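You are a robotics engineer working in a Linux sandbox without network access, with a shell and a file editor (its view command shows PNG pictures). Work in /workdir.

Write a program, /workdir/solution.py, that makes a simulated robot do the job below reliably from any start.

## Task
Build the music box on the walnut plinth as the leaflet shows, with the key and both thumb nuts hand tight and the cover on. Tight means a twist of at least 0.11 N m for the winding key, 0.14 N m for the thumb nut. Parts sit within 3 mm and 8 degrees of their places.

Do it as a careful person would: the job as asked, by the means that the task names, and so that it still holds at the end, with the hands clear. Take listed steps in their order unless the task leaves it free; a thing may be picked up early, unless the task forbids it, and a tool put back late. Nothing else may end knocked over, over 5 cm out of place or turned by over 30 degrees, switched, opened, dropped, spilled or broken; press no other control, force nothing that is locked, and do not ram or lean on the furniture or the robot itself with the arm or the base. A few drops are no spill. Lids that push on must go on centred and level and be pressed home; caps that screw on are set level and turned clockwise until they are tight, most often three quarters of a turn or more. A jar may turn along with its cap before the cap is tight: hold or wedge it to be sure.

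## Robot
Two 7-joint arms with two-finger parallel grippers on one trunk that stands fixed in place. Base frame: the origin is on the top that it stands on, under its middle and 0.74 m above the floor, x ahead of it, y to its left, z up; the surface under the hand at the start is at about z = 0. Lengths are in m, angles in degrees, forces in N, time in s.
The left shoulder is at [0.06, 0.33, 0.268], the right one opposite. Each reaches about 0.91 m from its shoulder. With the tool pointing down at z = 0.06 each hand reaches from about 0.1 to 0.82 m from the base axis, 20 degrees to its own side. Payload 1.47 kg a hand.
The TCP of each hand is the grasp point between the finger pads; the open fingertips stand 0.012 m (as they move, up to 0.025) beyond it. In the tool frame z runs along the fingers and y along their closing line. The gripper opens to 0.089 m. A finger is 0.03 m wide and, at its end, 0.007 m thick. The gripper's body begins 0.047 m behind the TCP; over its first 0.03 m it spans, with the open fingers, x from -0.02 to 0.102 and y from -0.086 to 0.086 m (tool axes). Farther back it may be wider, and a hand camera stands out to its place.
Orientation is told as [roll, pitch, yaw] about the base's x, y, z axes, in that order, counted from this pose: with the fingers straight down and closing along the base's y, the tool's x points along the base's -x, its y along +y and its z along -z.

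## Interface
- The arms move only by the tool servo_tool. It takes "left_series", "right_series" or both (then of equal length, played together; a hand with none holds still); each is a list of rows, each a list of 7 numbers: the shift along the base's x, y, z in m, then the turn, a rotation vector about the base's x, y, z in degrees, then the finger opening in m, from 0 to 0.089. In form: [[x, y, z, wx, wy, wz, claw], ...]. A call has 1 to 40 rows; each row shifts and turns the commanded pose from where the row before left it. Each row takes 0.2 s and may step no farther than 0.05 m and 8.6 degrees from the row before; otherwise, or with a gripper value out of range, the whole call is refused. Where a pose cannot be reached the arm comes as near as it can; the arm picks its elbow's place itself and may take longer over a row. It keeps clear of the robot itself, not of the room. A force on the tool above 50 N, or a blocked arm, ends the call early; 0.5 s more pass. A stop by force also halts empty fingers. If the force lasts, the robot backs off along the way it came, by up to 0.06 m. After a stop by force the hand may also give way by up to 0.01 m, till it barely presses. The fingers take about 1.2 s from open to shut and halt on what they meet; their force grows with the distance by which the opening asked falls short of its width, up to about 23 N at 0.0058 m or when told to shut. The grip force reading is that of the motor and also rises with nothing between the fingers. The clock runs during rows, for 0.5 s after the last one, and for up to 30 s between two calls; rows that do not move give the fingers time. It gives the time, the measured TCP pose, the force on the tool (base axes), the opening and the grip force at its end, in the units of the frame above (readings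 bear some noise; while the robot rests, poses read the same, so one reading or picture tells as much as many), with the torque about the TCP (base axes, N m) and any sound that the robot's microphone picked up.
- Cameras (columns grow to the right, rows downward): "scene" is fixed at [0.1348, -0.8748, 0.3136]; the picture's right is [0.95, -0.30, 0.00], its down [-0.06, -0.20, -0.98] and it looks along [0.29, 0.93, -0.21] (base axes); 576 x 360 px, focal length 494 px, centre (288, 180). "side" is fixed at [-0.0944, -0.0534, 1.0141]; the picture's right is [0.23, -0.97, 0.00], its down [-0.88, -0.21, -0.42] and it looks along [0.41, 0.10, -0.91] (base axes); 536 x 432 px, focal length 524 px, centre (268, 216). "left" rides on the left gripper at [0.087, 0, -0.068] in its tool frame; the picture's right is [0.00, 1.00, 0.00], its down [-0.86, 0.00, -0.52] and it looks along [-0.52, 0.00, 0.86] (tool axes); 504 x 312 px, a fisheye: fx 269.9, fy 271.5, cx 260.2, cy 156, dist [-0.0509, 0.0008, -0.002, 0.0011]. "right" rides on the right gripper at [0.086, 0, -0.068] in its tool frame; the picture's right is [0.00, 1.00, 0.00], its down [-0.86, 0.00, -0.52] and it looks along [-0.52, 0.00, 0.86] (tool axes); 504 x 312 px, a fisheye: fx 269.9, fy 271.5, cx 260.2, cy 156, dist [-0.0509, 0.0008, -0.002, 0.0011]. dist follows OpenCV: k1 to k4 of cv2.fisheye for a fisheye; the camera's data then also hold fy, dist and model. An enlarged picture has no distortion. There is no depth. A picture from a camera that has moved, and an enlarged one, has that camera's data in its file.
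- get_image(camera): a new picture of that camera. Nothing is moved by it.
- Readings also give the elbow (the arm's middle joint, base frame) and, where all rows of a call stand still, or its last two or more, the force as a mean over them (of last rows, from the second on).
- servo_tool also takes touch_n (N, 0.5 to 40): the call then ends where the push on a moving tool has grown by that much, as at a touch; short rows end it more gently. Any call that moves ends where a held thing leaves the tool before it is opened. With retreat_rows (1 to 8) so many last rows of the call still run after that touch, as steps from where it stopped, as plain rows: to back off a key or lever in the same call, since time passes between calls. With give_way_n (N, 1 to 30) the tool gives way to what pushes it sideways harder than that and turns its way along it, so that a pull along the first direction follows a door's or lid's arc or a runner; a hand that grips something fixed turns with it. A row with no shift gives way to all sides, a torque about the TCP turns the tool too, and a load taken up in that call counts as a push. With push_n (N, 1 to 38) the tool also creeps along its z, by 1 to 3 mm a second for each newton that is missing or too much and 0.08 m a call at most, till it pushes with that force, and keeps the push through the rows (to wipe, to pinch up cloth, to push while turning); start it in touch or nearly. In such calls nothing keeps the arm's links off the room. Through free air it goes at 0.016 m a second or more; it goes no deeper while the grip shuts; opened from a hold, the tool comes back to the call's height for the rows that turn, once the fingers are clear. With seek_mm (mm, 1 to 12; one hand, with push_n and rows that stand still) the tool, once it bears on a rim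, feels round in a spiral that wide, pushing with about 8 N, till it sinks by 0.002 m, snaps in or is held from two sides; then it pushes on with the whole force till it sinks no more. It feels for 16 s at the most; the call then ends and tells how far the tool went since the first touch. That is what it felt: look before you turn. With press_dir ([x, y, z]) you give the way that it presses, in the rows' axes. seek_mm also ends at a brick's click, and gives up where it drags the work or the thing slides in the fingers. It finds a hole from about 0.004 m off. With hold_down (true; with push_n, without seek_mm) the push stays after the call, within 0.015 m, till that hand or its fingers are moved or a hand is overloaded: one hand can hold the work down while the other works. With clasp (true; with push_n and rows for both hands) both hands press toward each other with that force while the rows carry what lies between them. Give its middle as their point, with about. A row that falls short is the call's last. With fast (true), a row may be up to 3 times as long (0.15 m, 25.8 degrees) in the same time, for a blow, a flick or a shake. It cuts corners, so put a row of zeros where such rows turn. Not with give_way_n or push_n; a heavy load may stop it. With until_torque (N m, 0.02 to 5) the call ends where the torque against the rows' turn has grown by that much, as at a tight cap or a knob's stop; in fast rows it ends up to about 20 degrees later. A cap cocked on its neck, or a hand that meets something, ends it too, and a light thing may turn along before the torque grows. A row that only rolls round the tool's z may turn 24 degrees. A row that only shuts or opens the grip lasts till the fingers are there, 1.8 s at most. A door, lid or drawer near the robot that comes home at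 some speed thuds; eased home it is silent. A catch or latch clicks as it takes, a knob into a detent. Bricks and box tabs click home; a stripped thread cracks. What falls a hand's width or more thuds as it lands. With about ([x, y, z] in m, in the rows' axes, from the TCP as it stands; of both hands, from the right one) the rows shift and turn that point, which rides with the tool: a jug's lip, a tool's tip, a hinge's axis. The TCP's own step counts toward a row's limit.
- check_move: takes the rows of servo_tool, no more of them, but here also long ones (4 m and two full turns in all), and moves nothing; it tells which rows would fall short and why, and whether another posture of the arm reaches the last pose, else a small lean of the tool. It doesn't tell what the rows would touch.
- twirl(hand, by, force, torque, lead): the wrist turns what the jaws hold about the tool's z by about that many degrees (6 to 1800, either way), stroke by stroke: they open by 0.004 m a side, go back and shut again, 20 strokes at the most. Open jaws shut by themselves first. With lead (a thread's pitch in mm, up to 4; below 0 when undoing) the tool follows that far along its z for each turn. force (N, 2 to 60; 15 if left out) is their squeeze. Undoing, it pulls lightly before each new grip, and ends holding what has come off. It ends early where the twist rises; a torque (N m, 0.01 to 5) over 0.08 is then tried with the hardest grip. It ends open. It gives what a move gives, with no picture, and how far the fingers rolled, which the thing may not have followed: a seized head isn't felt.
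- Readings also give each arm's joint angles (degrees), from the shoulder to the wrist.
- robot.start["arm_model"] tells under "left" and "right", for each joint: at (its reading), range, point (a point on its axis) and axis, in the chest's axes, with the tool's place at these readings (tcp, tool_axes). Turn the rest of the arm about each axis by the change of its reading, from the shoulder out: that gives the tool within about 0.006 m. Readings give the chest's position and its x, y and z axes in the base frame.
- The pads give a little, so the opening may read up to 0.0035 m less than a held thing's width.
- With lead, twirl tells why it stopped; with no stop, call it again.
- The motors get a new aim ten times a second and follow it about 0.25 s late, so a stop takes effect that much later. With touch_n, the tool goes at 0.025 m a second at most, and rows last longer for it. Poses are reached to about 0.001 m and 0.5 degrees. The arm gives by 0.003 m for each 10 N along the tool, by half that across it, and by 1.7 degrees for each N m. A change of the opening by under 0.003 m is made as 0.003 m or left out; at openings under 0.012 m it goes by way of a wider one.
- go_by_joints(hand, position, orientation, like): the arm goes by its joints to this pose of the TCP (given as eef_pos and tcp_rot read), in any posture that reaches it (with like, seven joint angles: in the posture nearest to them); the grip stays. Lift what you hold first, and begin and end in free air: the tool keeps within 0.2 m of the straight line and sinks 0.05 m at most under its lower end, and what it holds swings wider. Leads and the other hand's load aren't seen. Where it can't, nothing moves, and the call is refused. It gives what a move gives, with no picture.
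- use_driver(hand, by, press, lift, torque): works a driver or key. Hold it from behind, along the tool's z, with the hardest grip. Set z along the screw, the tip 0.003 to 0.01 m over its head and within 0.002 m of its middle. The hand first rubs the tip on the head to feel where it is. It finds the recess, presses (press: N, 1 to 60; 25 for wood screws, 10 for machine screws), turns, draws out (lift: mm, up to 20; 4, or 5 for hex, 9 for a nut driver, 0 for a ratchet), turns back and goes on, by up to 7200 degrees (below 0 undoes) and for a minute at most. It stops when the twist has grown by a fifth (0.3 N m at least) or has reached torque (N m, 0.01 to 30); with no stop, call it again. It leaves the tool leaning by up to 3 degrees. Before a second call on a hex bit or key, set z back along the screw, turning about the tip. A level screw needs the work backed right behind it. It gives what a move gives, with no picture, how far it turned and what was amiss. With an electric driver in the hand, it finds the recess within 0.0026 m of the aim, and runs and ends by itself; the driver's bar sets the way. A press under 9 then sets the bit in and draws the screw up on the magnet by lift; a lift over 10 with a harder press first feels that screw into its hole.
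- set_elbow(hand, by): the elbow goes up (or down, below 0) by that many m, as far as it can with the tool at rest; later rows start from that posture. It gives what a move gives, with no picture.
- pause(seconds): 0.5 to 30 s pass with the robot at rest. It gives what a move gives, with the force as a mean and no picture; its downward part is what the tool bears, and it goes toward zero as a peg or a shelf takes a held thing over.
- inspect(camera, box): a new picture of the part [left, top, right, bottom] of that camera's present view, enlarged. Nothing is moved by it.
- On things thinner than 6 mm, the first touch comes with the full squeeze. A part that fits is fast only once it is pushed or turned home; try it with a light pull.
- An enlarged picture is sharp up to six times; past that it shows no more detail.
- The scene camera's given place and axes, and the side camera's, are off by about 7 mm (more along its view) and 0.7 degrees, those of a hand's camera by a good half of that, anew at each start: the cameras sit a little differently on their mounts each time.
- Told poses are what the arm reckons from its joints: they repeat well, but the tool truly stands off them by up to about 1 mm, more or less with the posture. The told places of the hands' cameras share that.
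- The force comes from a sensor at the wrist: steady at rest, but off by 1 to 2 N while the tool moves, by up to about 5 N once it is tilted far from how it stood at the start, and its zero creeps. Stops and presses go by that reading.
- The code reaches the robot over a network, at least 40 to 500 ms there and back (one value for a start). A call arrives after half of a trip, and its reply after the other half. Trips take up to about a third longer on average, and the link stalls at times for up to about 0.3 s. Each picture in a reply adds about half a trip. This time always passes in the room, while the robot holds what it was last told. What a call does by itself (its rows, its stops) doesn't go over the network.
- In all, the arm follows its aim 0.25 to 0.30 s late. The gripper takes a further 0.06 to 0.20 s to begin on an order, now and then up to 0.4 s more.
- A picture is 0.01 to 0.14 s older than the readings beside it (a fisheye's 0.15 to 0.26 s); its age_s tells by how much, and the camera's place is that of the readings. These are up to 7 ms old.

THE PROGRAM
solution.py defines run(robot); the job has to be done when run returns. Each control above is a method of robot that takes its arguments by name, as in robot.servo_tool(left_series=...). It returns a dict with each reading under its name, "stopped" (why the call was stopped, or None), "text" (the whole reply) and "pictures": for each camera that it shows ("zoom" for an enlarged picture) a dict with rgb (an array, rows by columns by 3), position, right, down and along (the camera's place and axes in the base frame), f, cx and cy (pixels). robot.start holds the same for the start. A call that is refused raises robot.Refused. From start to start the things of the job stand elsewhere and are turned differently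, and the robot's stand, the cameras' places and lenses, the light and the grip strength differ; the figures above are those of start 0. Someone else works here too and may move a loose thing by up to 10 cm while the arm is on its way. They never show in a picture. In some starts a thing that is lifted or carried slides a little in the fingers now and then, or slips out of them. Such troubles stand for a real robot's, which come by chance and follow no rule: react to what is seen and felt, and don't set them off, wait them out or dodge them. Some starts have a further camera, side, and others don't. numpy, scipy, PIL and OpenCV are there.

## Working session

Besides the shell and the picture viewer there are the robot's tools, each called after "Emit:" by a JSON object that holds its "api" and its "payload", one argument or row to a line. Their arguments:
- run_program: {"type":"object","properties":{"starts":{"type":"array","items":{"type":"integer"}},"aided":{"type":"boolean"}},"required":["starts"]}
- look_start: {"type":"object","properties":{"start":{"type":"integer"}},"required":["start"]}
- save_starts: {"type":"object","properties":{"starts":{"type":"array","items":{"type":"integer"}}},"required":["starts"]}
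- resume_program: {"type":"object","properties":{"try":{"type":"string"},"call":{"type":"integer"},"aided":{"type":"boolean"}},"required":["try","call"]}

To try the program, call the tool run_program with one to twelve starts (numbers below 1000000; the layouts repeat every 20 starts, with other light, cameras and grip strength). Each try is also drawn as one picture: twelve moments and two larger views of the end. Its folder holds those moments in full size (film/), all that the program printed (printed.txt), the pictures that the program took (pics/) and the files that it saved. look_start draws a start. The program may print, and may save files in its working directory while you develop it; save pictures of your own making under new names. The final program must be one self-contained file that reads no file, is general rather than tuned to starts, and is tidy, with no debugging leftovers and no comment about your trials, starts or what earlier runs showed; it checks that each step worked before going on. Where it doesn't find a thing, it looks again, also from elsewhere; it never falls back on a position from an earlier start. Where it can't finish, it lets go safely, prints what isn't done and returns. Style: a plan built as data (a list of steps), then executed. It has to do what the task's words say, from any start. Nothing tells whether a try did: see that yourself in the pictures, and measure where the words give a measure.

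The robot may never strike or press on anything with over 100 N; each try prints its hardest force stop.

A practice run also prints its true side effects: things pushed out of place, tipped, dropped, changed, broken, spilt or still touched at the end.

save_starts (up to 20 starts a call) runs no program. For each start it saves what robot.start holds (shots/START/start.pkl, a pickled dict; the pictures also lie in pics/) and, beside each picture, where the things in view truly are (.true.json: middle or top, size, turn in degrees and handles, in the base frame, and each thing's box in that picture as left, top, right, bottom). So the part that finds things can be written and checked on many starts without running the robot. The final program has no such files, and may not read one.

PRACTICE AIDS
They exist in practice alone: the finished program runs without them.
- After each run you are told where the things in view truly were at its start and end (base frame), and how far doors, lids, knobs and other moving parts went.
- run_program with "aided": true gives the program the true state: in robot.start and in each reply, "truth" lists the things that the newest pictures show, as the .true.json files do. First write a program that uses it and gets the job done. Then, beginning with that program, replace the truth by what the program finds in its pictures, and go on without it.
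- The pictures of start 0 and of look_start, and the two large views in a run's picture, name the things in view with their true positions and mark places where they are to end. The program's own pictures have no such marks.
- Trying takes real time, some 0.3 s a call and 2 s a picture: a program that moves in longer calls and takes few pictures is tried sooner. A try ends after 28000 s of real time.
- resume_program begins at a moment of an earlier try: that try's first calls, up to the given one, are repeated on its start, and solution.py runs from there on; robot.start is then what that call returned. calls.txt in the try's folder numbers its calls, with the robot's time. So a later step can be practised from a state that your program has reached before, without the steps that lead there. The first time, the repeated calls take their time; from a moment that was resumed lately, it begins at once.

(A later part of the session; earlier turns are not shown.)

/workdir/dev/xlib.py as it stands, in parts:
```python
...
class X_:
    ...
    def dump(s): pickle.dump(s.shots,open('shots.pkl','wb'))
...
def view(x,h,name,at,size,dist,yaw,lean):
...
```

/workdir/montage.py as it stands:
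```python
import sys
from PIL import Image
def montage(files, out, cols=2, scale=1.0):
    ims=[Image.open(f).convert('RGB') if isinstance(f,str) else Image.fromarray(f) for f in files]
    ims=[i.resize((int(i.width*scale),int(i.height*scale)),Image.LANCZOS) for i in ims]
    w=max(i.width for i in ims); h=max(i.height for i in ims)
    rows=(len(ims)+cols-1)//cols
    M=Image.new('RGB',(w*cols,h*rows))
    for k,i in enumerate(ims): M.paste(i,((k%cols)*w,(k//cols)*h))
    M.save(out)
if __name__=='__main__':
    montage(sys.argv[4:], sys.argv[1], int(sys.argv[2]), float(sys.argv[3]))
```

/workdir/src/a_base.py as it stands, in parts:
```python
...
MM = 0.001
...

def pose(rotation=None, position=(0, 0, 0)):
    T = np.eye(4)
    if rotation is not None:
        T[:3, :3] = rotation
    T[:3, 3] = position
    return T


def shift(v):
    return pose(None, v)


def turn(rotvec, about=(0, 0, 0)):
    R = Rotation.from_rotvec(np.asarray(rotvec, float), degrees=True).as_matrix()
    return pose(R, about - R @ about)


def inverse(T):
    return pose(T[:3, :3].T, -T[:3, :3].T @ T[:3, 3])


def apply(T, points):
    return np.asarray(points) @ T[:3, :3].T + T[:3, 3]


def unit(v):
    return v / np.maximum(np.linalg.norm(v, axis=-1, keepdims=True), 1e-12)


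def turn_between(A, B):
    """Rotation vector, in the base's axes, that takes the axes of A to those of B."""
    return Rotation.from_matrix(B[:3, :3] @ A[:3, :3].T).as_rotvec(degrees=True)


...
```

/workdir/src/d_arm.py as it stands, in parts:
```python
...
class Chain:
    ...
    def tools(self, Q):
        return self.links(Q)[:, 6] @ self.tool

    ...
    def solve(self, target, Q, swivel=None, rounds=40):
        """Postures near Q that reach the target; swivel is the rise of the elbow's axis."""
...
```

View /tmp/m1.png

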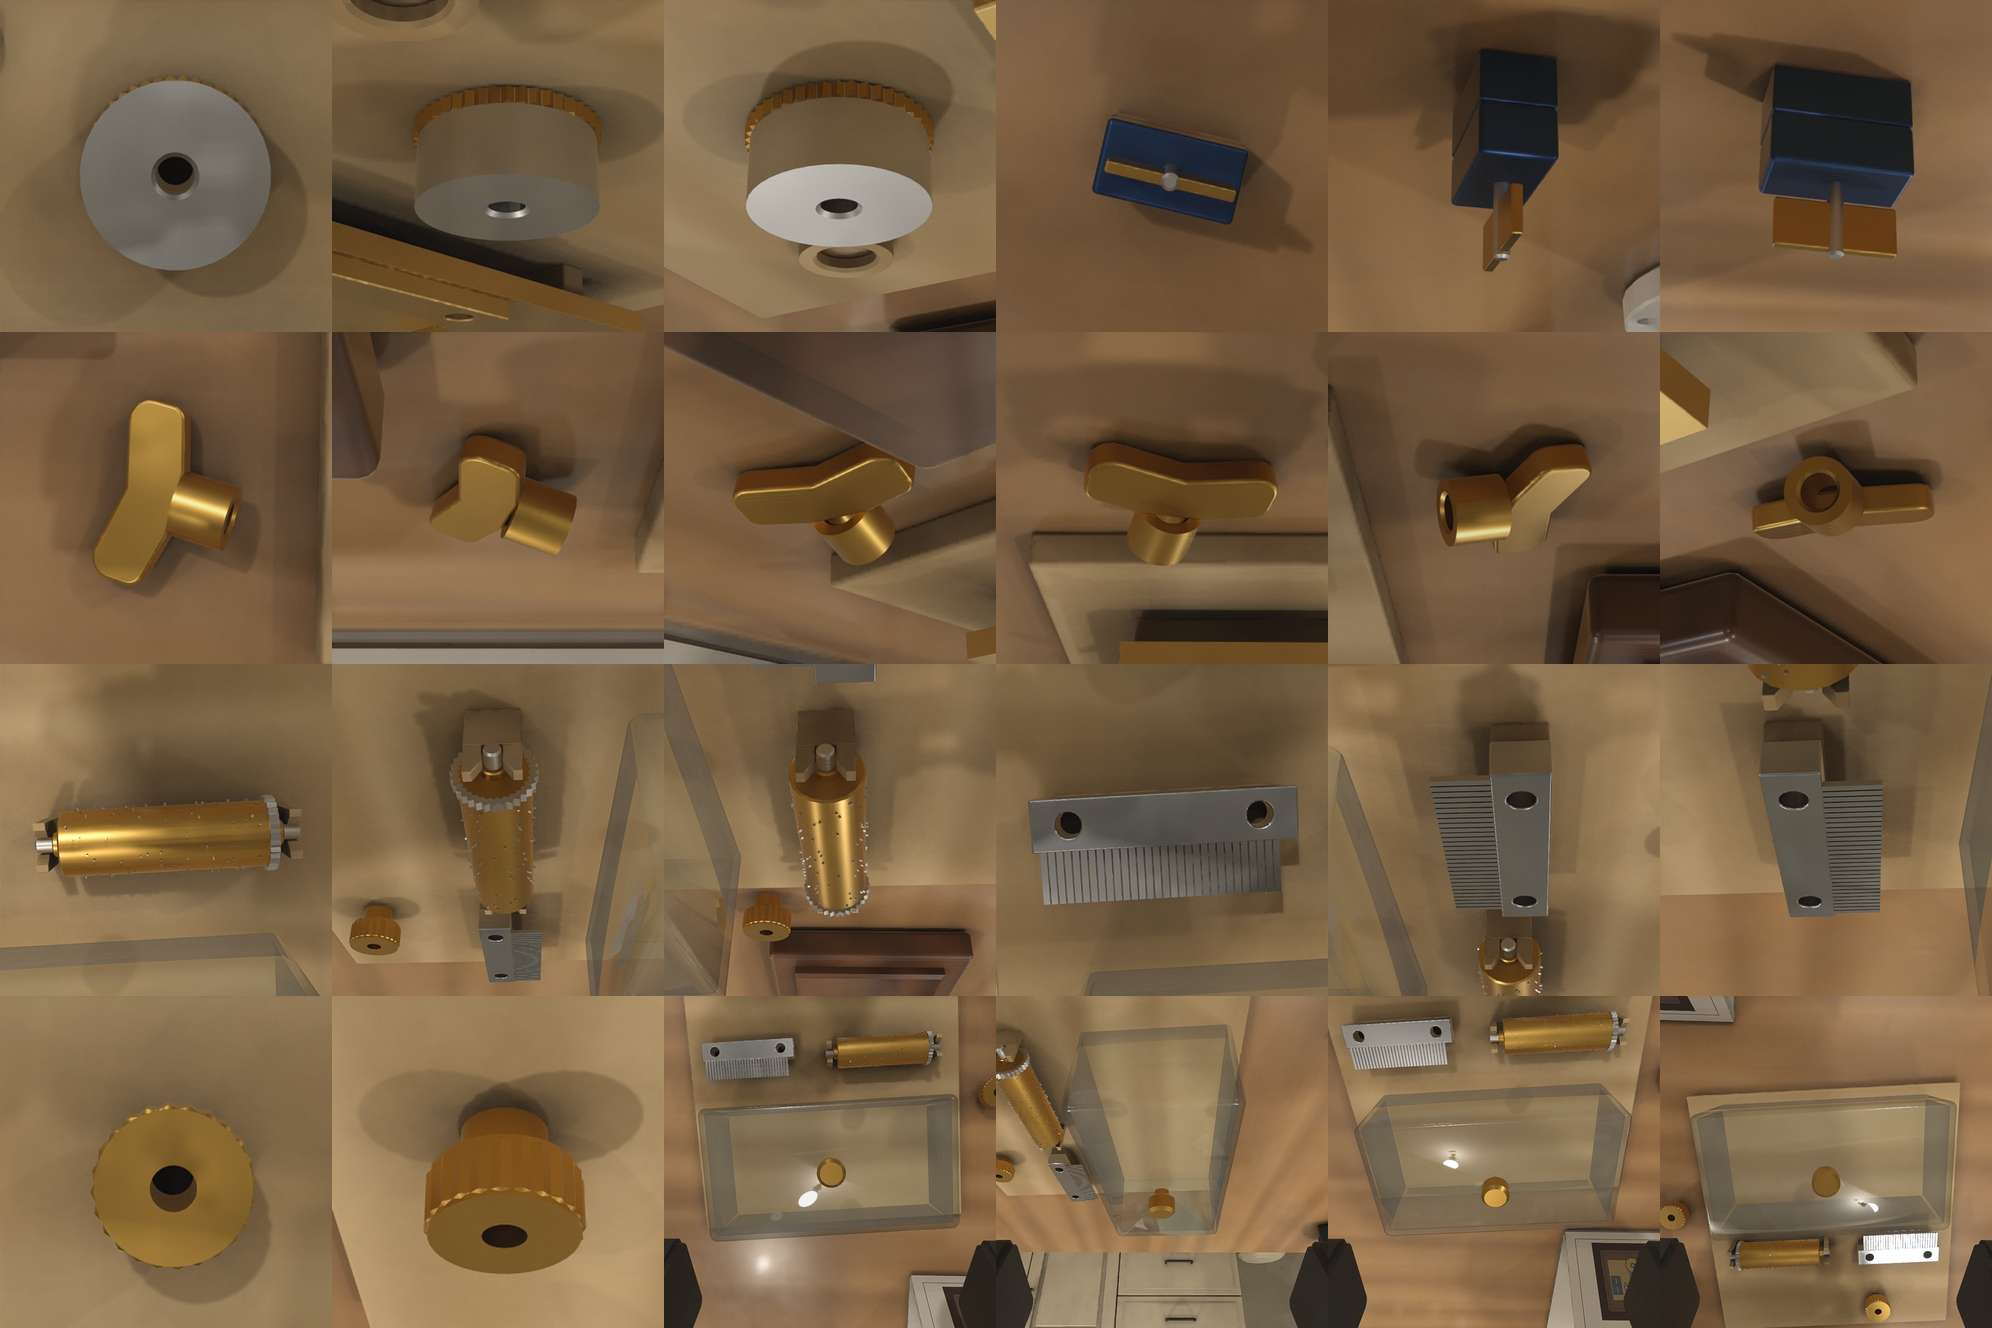

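```bash
cd /workdir/runs/007_start15; python3 ../../montage.py /tmp/m1.png 4 0.9 gripper0.png gripper1.png gripper2.png gripper3.png fingers1.png fingers2.png fingers3.png fingers5.png
```

```text
(no output)
```

View /tmp/m1.png

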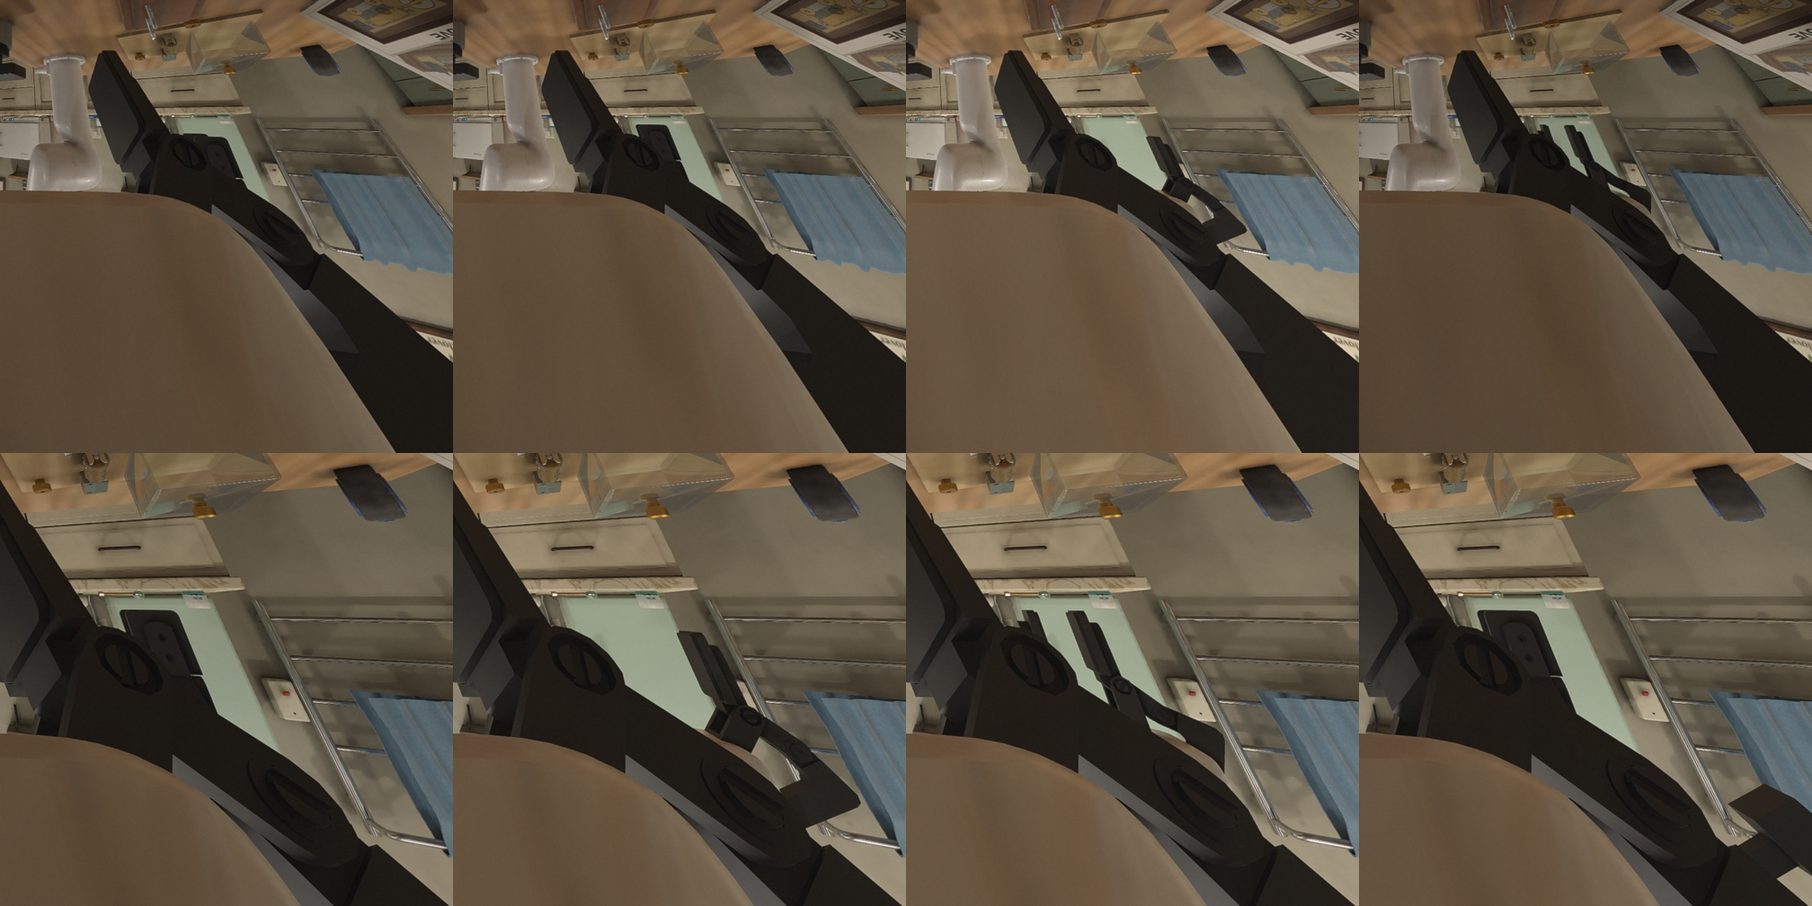

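```bash
cd /workdir; cat > src/b_shape.py <<'E'


# ---------------------------------------------------------------------------
# Shapes: unions of convex solids, given in mm
# ---------------------------------------------------------------------------

class Solid:
    """A convex solid lofted through rings of corners. Round ones show no edges along their side."""

    def __init__(self, rings, stuff, round_sides=False, drawn=True):
        self.rings, self.stuff, self.round_sides, self.drawn = np.array(rings, float) * MM, stuff, round_sides, drawn
        rings, after = self.rings, np.roll(self.rings, -1, 1)
        middle = rings.mean((0, 1))
        sides = unit(np.cross(after[1:] - rings[:-1], rings[1:] - after[:-1]))
        sides *= np.sign(((rings[1:] + rings[:-1] - 2 * middle) * sides).sum(-1, keepdims=True))
        cap = unit(np.cross(rings[0], after[0]).sum(0))
        cap *= np.sign(cap @ (rings[-1].mean(0) - middle))
        ends = np.broadcast_to(cap, (1,) + sides.shape[1:])
        self.faces = np.concatenate([-ends, sides, ends])
        self.normals = np.vstack([-cap, cap, sides.reshape(-1, 3)])
        self.offsets = (self.normals * np.vstack([rings[0, 0], rings[-1, 0], rings[1:].reshape(-1, 3)])).sum(1)

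    def edges(self):
        """Start, end, the normals of the two faces that meet there, and whether it is a crease."""
        rings, sides = self.rings, self.faces[1:-1]
        hoops = (rings, np.roll(rings, -1, 1), self.faces[:-1], self.faces[1:])
        seams = (rings[:-1], rings[1:], np.roll(sides, 1, 1), sides)
        a, b, n1, n2 = (np.vstack([h.reshape(-1, 3), s.reshape(-1, 3)]) for h, s in zip(hoops, seams))
        crease = (n1 * n2).sum(1) < 0.85
        crease[rings.size // 3:] &= not self.round_sides
        return a, b, n1, n2, crease


def circle(radius, z, at=(0, 0), corners=32):
    a = np.linspace(0, 2 * np.pi, corners, endpoint=False)
    return np.column_stack([at[0] + radius * np.cos(a), at[1] + radius * np.sin(a), np.full(corners, z)])


def lathe(profile, stuff, at=(0, 0), axes=(0, 1, 2), **kw):
    """A turned solid from (radius, height) pairs; axes puts its own x, y, z in another order."""
    return Solid([circle(r, z, at)[:, axes] for r, z in profile], stuff, True, **kw)


def prism(outline, span, stuff, axes=(0, 1, 2), **kw):
    return Solid([np.array([(u, v, w) for u, v in outline])[:, axes] for w in span], stuff, **kw)


def block(xs, ys, zs, stuff, **kw):
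    return prism([(xs[0], ys[0]), (xs[1], ys[0]), (xs[1], ys[1]), (xs[0], ys[1])], zs, stuff, **kw)


def hole(radius, z, at=(0, 0), facing=1):
    """The rim of a hole in a face that looks up (1) or down (-1)."""
    return circle(radius, z, at, 24) * MM, facing * Z


class Shape:
    """Solids and hole rims, with points strewn along their edges and over their faces."""

    def __init__(self, solids, holes=(), spacing=1.0, clear=False):
        self.solids, self.holes, self.clear = solids, holes, clear
        self.normals = np.vstack([s.normals for s in solids])
        self.offsets = np.concatenate([s.offsets for s in solids])
        self.firsts = np.cumsum([0] + [len(s.offsets) for s in solids[:-1]])
        self.corners = np.vstack([s.rings.reshape(-1, 3) for s in solids])
        self.middle = (self.corners.min(0) + self.corners.max(0)) / 2
        self.radius = np.linalg.norm(self.corners - self.middle, axis=1).max()
        a, b, n1, n2, crease = self.edges()
        length = np.linalg.norm(b - a, axis=1)
        counts = np.maximum(1, np.round(length / (spacing * MM))).astype(int)
        self.edge_of = np.repeat(np.arange(len(a)), counts)
        self.share = np.concatenate([(np.arange(n) + 0.5) / n for n in counts])
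        k = self.edge_of
        self.points = a[k] + (b - a)[k] * self.share[:, None]
        self.tangents, self.n1, self.n2, self.crease = unit(b - a)[k], n1[k], n2[k], crease[k]
        self.weights = np.minimum(1, (length / counts)[k] / (spacing * MM))

    def edges(self):
        parts = [s.edges() for s in self.solids if s.drawn]
        for rim, normal in self.holes:
            normals = np.broadcast_to(normal, rim.shape)
            parts.append((rim, np.roll(rim, -1, 0), normals, normals, np.ones(len(rim), bool)))
        return (np.concatenate(c) for c in zip(*parts))

    def distance(self, points):
        """About how far the points are from the shape; below 0 inside it."""
        return np.maximum.reduceat(points @ self.normals.T - self.offsets, self.firsts, axis=1).min(1)

    def hides(self, points, eye, grown=-0.2 * MM):
        """Whether the shape lies between each point and the eye."""
        near = points @ self.normals.T.astype(np.float32) - (self.offsets + grown)
        far = eye @ self.normals.T - (self.offsets + grown)
        with np.errstate(divide='ignore', invalid='ignore'):
            t = near / (near - far)
        enter = np.where(near > 0, np.where(far > 0, 2, t), 0)
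        leave = np.where(far > 0, t, 1)
        return (np.maximum.reduceat(enter, self.firsts, axis=1) < np.minimum.reduceat(leave, self.firsts, axis=1)).any(1)

    def visible(self, eye):
        """Indices of the edge points that an eye at this place sees as creases or as the outline."""
        rays = eye - self.points
        a, b = (rays * self.n1).sum(1) > 0, (rays * self.n2).sum(1) > 0
        if self.clear:
            return np.flatnonzero(self.crease | (a != b))
        seen = np.flatnonzero(np.where(self.crease, a | b, a != b))
        return seen[~self.hides(self.points[seen], eye)]
E
cat > src/c_fit.py <<'E'


# ---------------------------------------------------------------------------
# Pictures, and fitting shapes to their edges
# ---------------------------------------------------------------------------

class View:
    """An undistorted picture, the camera's pose, and the things (shape, pose) that block its sight."""

    def __init__(self, picture, camera, blockers=()):
        self.rgb, self.f = picture['rgb'], picture['f']
        self.centre = np.array([picture['cx'], picture['cy']]) - 0.5
        self.size = np.array(self.rgb.shape[1::-1])
        self.camera, self.blockers = camera, list(blockers)
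        r, g, b = cv2.split(np.log(self.rgb.astype(np.float32) + 12))
        self.tones = cv2.merge([0.3 * r + 0.55 * g + 0.15 * b, 1.6 * (r - g), 1.1 * (g - b)])
        self.blurred = {}

    @property
    def eye(self):
        return self.camera[:3, 3]

    def project(self, points):
        c = (points - self.eye) @ self.camera[:3, :3]
        depth = np.maximum(c[..., 2], 1e-3)
        return self.centre + self.f * c[..., :2] / depth[..., None], depth

    def rays(self, uv):
        c = (np.asarray(uv, float) - self.centre) / self.f
        return np.concatenate([c, np.ones_like(c[..., :1])], -1) @ self.camera[:3, :3].T

    def on_level(self, uv, z):
        rays = self.rays(uv)
        return self.eye + rays * ((z - self.eye[2]) / np.minimum(rays[..., 2:], -1e-3))

    def inside(self, uv, margin=3):
        return ((uv > margin) & (uv < self.size - 1 - margin)).all(-1)

    def unblocked(self, points, others=()):
        free = np.ones(len(points), bool)
        for shape, T in itertools.chain(self.blockers, others):
            if not shape.clear and free.any():
                back = inverse(T)
                free[free] = ~shape.hides(apply(back, points[free]), apply(back, self.eye), 0.3 * MM)
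        return free

    def smooth(self, sigma):
        sigma = round(2 * sigma) / 2
        if sigma not in self.blurred:
            self.blurred[sigma] = cv2.GaussianBlur(self.tones, (0, 0), sigma)
        return self.blurred[sigma]


def sample(image, uv):
    return cv2.remap(image, uv.astype(np.float32), None, cv2.INTER_LINEAR, borderMode=cv2.BORDER_REPLICATE)


class Edges:
    """The picture's edges found across each visible edge point of a shape, within reach (m) of it."""

    def __init__(self, view, shape, T, reach, others=(), most=500):
        index = shape.visible(apply(inverse(T), view.eye))
        index = index[view.inside(view.project(apply(T, shape.points[index]))[0])]
        index = index[::1 + len(index) // most]
        index = index[view.unblocked(apply(T, shape.points[index]), others)]
        points = apply(T, shape.points[index])
        uv, depth = view.project(points)
        along = view.project(points + 1e-4 * shape.tangents[index] @ T[:3, :3].T)[0] - uv
        foreshortened = np.linalg.norm(along, axis=1) * depth / (1e-4 * view.f)
        self.view, self.index, self.points, self.uv = view, index, points, uv
        self.weights = shape.weights[index] * np.minimum(1, foreshortened)
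        along = unit(along)
        self.across = along[:, ::-1] * (1, -1)
        self.pixel = depth / view.f
        if not len(index):
            self.offsets = self.strength = np.zeros((0, 1))
            self.gradient, self.step = np.zeros((0, 3)), 1
            return
        c = (uv - view.centre) / view.f
        self.gradient = np.column_stack([self.across, -(self.across * c).sum(1)]) @ view.camera[:3, :3].T
        self.step = step = max(1.0, reach / np.median(self.pixel) / 9)
        half = int(np.clip(reach / np.median(self.pixel) / step, 4, 9)) + 2
        ticks = np.arange(-half, half + 1) * step
        line = uv[:, None] + ticks[:, None] * self.across[:, None]
        image = view.smooth(max(1.0, 0.7 * step))
        left, mid, right = (sample(image, line + s * step * along[:, None]) for s in (-1.5, 0, 1.5))
        profile = (left + mid + right) / 3
        rise = np.linalg.norm(profile[:, 2:] - profile[:, :-2], axis=-1)
        aslant = np.linalg.norm(right - left, axis=-1)[:, 2:-2] / 1.5
        before, here, after = rise[:, :-2], rise[:, 1:-1], rise[:, 2:]
        peak = (here > before) & (here >= after) & view.inside(line[:, 2:-2], 1)
        nudge = 0.5 * (before - after) / np.minimum(before - 2 * here + after, -1e-9)
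        self.offsets = (ticks[2:-2] + step * np.where(peak, nudge, 0)) * self.pixel[:, None]
        self.strength = peak * here ** 2 / (here ** 2 + 0.05 ** 2) * np.exp(-(aslant / (0.45 * here + 1e-6)) ** 2)

    def jacobian(self, about):
        """How the points move across their edges with a shift and a turn (rad) about a point."""
        return np.hstack([self.gradient, np.cross(self.points - about, self.gradient)])

    def match(self, moved, sigma):
        """The likeliest offset of each edge, once the points have moved so far, and the trust in it."""
        sigma = np.maximum(sigma, 0.6 * self.pixel)[:, None]
        w = self.strength * np.exp(-0.5 * ((self.offsets - moved[:, None]) / sigma) ** 2)
        total = w.sum(1)
        return (w * self.offsets).sum(1) / (total + 1e-9), self.weights * total / (total + 0.25)

    def support(self, sigma):
        sigma = np.maximum(sigma, 0.8 * self.pixel)[:, None]
        return (self.strength * np.exp(-0.5 * (self.offsets / sigma) ** 2)).max(1)


def twist(step, about):
    return shift(step[:3]) @ turn(np.degrees(step[3:]), about)


def stiffness(shifts, turns, axes=np.eye(3)):
    """A prior on a pose from its spreads (mm, degrees) along and about the given axes."""
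    spread = np.concatenate([np.broadcast_to(shifts, 3) * MM, np.radians(np.broadcast_to(turns, 3))])
    rotate = np.kron(np.eye(2), axes)
    return rotate @ np.diag(spread ** -2.0) @ rotate.T


EDGE_NOISE = 0.8 * MM


def fit(shape, T, views, reaches=(3, 1.5, 0.7), prior=None, others=(), anchor=None):
    """Moves a shape from pose T onto the edges in the views, looking so many mm to each side in turn."""
    prior = stiffness(10, 15) if prior is None else prior
    anchor = T if anchor is None else anchor
    for reach in np.array(reaches) * MM:
        about = apply(T, shape.middle)
        found = [Edges(v, shape, T, reach, others) for v in views]
        jacobians = [e.jacobian(about) for e in found]
        drift = np.concatenate([about - apply(anchor, shape.middle), np.radians(turn_between(anchor, T))])
        step = np.zeros(6)
        for sigma in reach * np.array([0.6, 0.5, 0.4, 0.3, 0.25, 0.2, 0.2]):
            H, g = prior.copy(), -prior @ drift
            for e, J in zip(found, jacobians):
                target, trust = e.match(J @ step, sigma)
                trust = trust / EDGE_NOISE ** 2
                H += J.T @ (J * trust[:, None])
                g += J.T @ (target * trust)
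            step = np.linalg.solve(H, g)
        T = twist(step, about) @ T
    return T


def edge_score(shape, T, views, sigma=0.3, others=()):
    """The share of the shape's visible edges that the views bear out."""
    found = [Edges(v, shape, T, 3 * sigma * MM, others) for v in views]
    total = sum(e.weights.sum() for e in found)
    return sum(e.support(sigma * MM) @ e.weights for e in found) / (total + 5)
E
cat > dev/models0.py <<'E'
def m_plinth(d):
    return Shape([block((-d['L'],d['L']),(-d['W'],d['W']),(0,d['H']),'walnut'),
      block((-d['l'],d['l']),(-d['w'],d['w']),(d['H'],d['h']),'walnut')]+
      [lathe([(d['r'],d['h']),(d['r'],d['top']-d['c']),(d['r']-d['c'],d['top'])],'steel',(d[k],d['sy'])) for k in('s1','s2')],spacing=2)
D={'plinth':dict(L=95,W=55,H=18,l=81,w=41,h=23,r=3,top=60,c=1,s1=-14,s2=36,sy=-22)}
def fork(x0,x1,y,z0,z1,z2,z3,a,b,c,stuff):
    return [block((x0,x1),(y-a,y+a),(z0,z1),stuff)]+[prism([(y+s*b,z1),(y+s*a,z1),(y+s*a,z3),(y+s*c,z3),(y+s*b,z2)],(x0,x1),stuff,axes=(2,0,1)) for s in(1,-1)]
def m_bed(d):
    t=d['t']
    S=[block((-d['L'],d['L']),(-d['W'],d['W']),(0,t),'plate'),block((d['l0'],d['l1']),(d['ly0'],d['ly1']),(t,d['lz']),'plate'),
      lathe([(d['ar'],t),(d['ar'],d['top']-d['ac']),(d['ar']-d['ac'],d['top'])],'steel',(d['ax'],d['ay']))]
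    S+=[lathe([(d['pr'],t),(d['pr'],d['pz']-d['pc']),(d['pr']-d['pc'],d['pz'])],'steel',(d['px'],d[k])) for k in('py0','py1')]
    for k in('f0','f1'): S+=fork(d[k]-d['ft'],d[k]+d['ft'],d['fy'],t,d['z1'],d['z2'],d['z3'],d['fa'],d['fb'],d['fc'],'plate')
    return Shape(S,[hole(d['hr'],d['lz'],(d[k],d['hy'])) for k in('h0','h1')],spacing=1.5)
D['bed']=dict(L=75,W=29,t=4,l0=-22,l1=44,ly0=-28,ly1=-17,lz=9,ar=3,top=30,ac=1.2,ax=-53,ay=6,pr=2,pz=12,pc=1,px=66,py0=-3,py1=12,f0=-30,f1=52,ft=1.5,fy=8,z1=16,z2=22,z3=26,fa=7.5,fb=2.5,fc=5,hr=3.3,h0=-14,h1=36,hy=-22)
M={'plinth':m_plinth,'bed':m_bed}
E
cat > dev/tools.py <<'E'
import pickle, sys, json, time, glob, os
for f in ('src/a_base.py','src/b_shape.py','src/c_fit.py','dev/models0.py'): exec(open('/workdir/'+f).read())
sys.path.insert(0,'/workdir')
from montage import montage
np.set_printoptions(precision=3,suppress=True,linewidth=170)
def told(p):
    return pose(Rotation.from_matrix(np.column_stack([p['right'],p['down'],p['along']])).as_matrix(),p['position'])
def load(*runs):
    return [p for r in runs for p in pickle.load(open(f'/workdir/runs/{r}/shots.pkl','rb')) if 'dist' not in p]
def overlay(v,items,scale=1.0,crop=None):
    im=cv2.resize(v.rgb,None,fx=scale,fy=scale,interpolation=cv2.INTER_CUBIC)
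    for sh,T in items:
        i=sh.visible(apply(inverse(T),v.eye)); P=apply(T,sh.points[i]); P=P[v.unblocked(P)]; uv=v.project(P)[0]
        for u in uv[v.inside(uv,0)]:
            x,y=np.round((u+0.5)*scale-0.5).astype(int); im[max(0,y-0):y+1,max(0,x-0):x+1]=(0,255,255)
            if scale>=1.0: im[y:y+2,x:x+2]=(0,255,255)
    return im
def rectify(v,T,z,ext,res=6,axes=(0,1,2),grid=5):
    xs=np.arange(ext[0],ext[1],1/res); ys=np.arange(ext[3],ext[2],-1/res)
    G=np.stack([*np.meshgrid(xs,ys),np.full((len(ys),len(xs)),z)],-1)[...,list(axes)]*MM
    im=sample(v.rgb,v.project(apply(T,G))[0]); o=im.copy()
    for x in range(int(np.ceil(ext[0]/grid))*grid,int(ext[1]),grid):
        cv2.line(o,(int((x-ext[0])*res),0),(int((x-ext[0])*res),9999),(0,255,255),1)
        if x%(2*grid)==0: cv2.putText(im,str(x),(int((x-ext[0])*res)+1,10),0,0.35,(255,255,255)); cv2.putText(o,str(x),(int((x-ext[0])*res)+1,10),0,0.35,(255,255,255))
    for y in range(int(np.ceil(ext[2]/grid))*grid,int(ext[3]),grid):
        cv2.line(o,(0,int((ext[3]-y)*res)),(9999,int((ext[3]-y)*res)),(0,255,255),1)
        if y%(2*grid)==0: cv2.putText(im,str(y),(1,int((ext[3]-y)*res)),0,0.35,(255,255,255)); cv2.putText(o,str(y),(1,int((ext[3]-y)*res)),0,0.35,(255,255,255))
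    return cv2.addWeighted(im,0.72,o,0.28,0)
def bundle(obs,poses,cams,dims,free,reaches,freecam=True,perview=0.0,verbose=True,fixpose=()):
    """obs: (shot, camera key, object key); object keys are (model, tag). Poses with tag 'tool' ride on the tool."""
    views={id(p):View(p,np.eye(4)) for p,_,_ in obs}
    off=getattr(bundle,'off',{}); bundle.off=off
    for reach in np.array(reaches)*MM:
        cols={}; n=0
        def col(k,m,sp):
            nonlocal n
            if k not in cols: cols[k]=(n,m,np.broadcast_to(sp,m)); n+=m
            return cols[k][0]
        shapes={m:M[m](dims[m]) for m in {o[0] for _,_,o in obs}}; dS={}
        for m,sh in shapes.items():
            for k in free.get(m,()):
                d=dict(dims[m]); d[k]+=0.01; s2=M[m](d); a,b,*_=s2.edges(); e=sh.edge_of
                dS[m,k]=(a[e]+(b-a)[e]*sh.share[:,None]-sh.points)/0.01/MM
        blocks=[]
        for p,c,o in obs:
            v=views[id(p)]; key=(c,tuple(np.round(p['position'],3))); v.camera=twist(off.get(key,np.zeros(6)),p['position'])@told(p)@cams[c]
            sh=shapes[o[0]]; T=poses[o]; e=Edges(v,sh,T,reach,p.get('others',()),most=1500)
            if not len(e.index): continue
            Js=[(col(o,6,[1e-7]*6 if o in fixpose else [.01]*3+[.2]*3),e.jacobian(apply(T,sh.middle)))]
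            Jc=-e.jacobian(v.eye)
            if freecam: Js.append((col(c,6,[.01]*3+[.02]*3),Jc@np.kron(np.eye(2),v.camera[:3,:3])))
            if perview: Js.append((col(key,6,[perview*MM]*3+[perview*1e-3]*3),Jc))
            for k in free.get(o[0],()): Js.append((col((o[0],'dim',k),1,.002),((dS[o[0],k][e.index]@T[:3,:3].T)*e.gradient).sum(1)[:,None]))
            blocks.append((e,np.concatenate([np.arange(i,i+J.shape[1]) for i,J in Js]),np.hstack([J for _,J in Js])))
        pr=np.concatenate([sp for _,_,sp in cols.values()])**-2.0; x=np.zeros(n); x0=np.zeros(n)
        for k,(i,m,_) in cols.items():
            if k in off: x0[i:i+6]=off[k]
        for s in reach*np.array([.6,.5,.4,.3,.25,.2,.2]):
            H=np.diag(pr); g=-pr*x0; ss=0; sw=0
            for e,i,J in blocks:
                t,w=e.match(J@x[i],s); ss+=w@(t-J@x[i])**2; sw+=w.sum(); w=w/EDGE_NOISE**2
                H[np.ix_(i,i)]+=J.T@(J*w[:,None]); g[i]+=J.T@(t*w)
            x=np.linalg.solve(H,g)
        for k,(i,m,_) in cols.items():
            if k in poses: poses[k]=twist(x[i:i+6],apply(poses[k],shapes[k[0]].middle))@poses[k]
            elif k in cams: cams[k]=cams[k]@twist(x[i:i+6],np.zeros(3))
            elif m==1: dims[k[0]][k[2]]+=x[i]/MM
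            else: off[k]=off.get(k,np.zeros(6))+x[i:i+6]
        if verbose: print('reach',reach,'rms %.3f'%(np.sqrt(ss/sw)/MM),'inl %.2f'%(sw/sum(e.weights.sum() for e,_,_ in blocks)))
    for p,c,o in obs:
        key=(c,tuple(np.round(p['position'],3))); views[id(p)].camera=twist(off.get(key,np.zeros(6)),p['position'])@told(p)@cams[c]
    return views
def show(T): return f"{np.round(T[:3,3]/MM,2)} {np.round(Rotation.from_matrix(T[:3,:3]).as_euler('xyz',degrees=True),2)}"
def fmt(d): return ', '.join(f'{k}={v:.2f}' for k,v in d.items())
E
cat > dev/b1.py <<'E'
exec(open('/workdir/dev/tools.py').read())
S=load('005_start15','007_start15')
obs=[(p,p['hand'],('plinth',0)) for p in S if p['name'].startswith('plinth')]
poses={('plinth',0):shift([0.3,-0.02,0])@turn([0,0,-90])}; cams={'left':np.eye(4),'right':np.eye(4)}
V=bundle(obs,poses,cams,D,{'plinth':['H','l','w','h','s1','s2','sy']},[10,10,8,6,5,4,3,3,2,2,1])
print(fmt(D['plinth'])); print([show(T) for T in (*poses.values(),*cams.values())])
montage([overlay(V[id(p)],[(m_plinth(D['plinth']),poses[o])]) for p,c,o in obs][:12],'/tmp/m1.png',4,0.9)
pickle.dump((poses,cams,D),open('/tmp/b1.pkl','wb'))
E
python3 dev/b1.py
```

```text
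reach 0.01 rms 0.633 inl 0.75
reach 0.01 rms 0.624 inl 0.77
reach 0.008 rms 0.531 inl 0.77
reach 0.006 rms 0.416 inl 0.77
reach 0.005 rms 0.382 inl 0.76
reach 0.004 rms 0.355 inl 0.73
reach 0.003 rms 0.338 inl 0.69
reach 0.003 rms 0.336 inl 0.69
reach 0.002 rms 0.317 inl 0.61
reach 0.002 rms 0.316 inl 0.60
reach 0.001 rms 0.282 inl 0.53
L=95.00, W=55.00, H=13.77, l=81.70, w=41.50, h=19.15, r=3.00, top=60.00, c=1.00, s1=-14.04, s2=36.42, sy=-21.28
['[299.91 -19.72   3.82] [  0.17   0.04 -90.29]', '[ 0.83  1.33 -1.65] [ 0.5  -0.79 -0.08]', '[-1.15 -3.59  5.16] [-0.19  0.15  0.09]']
```

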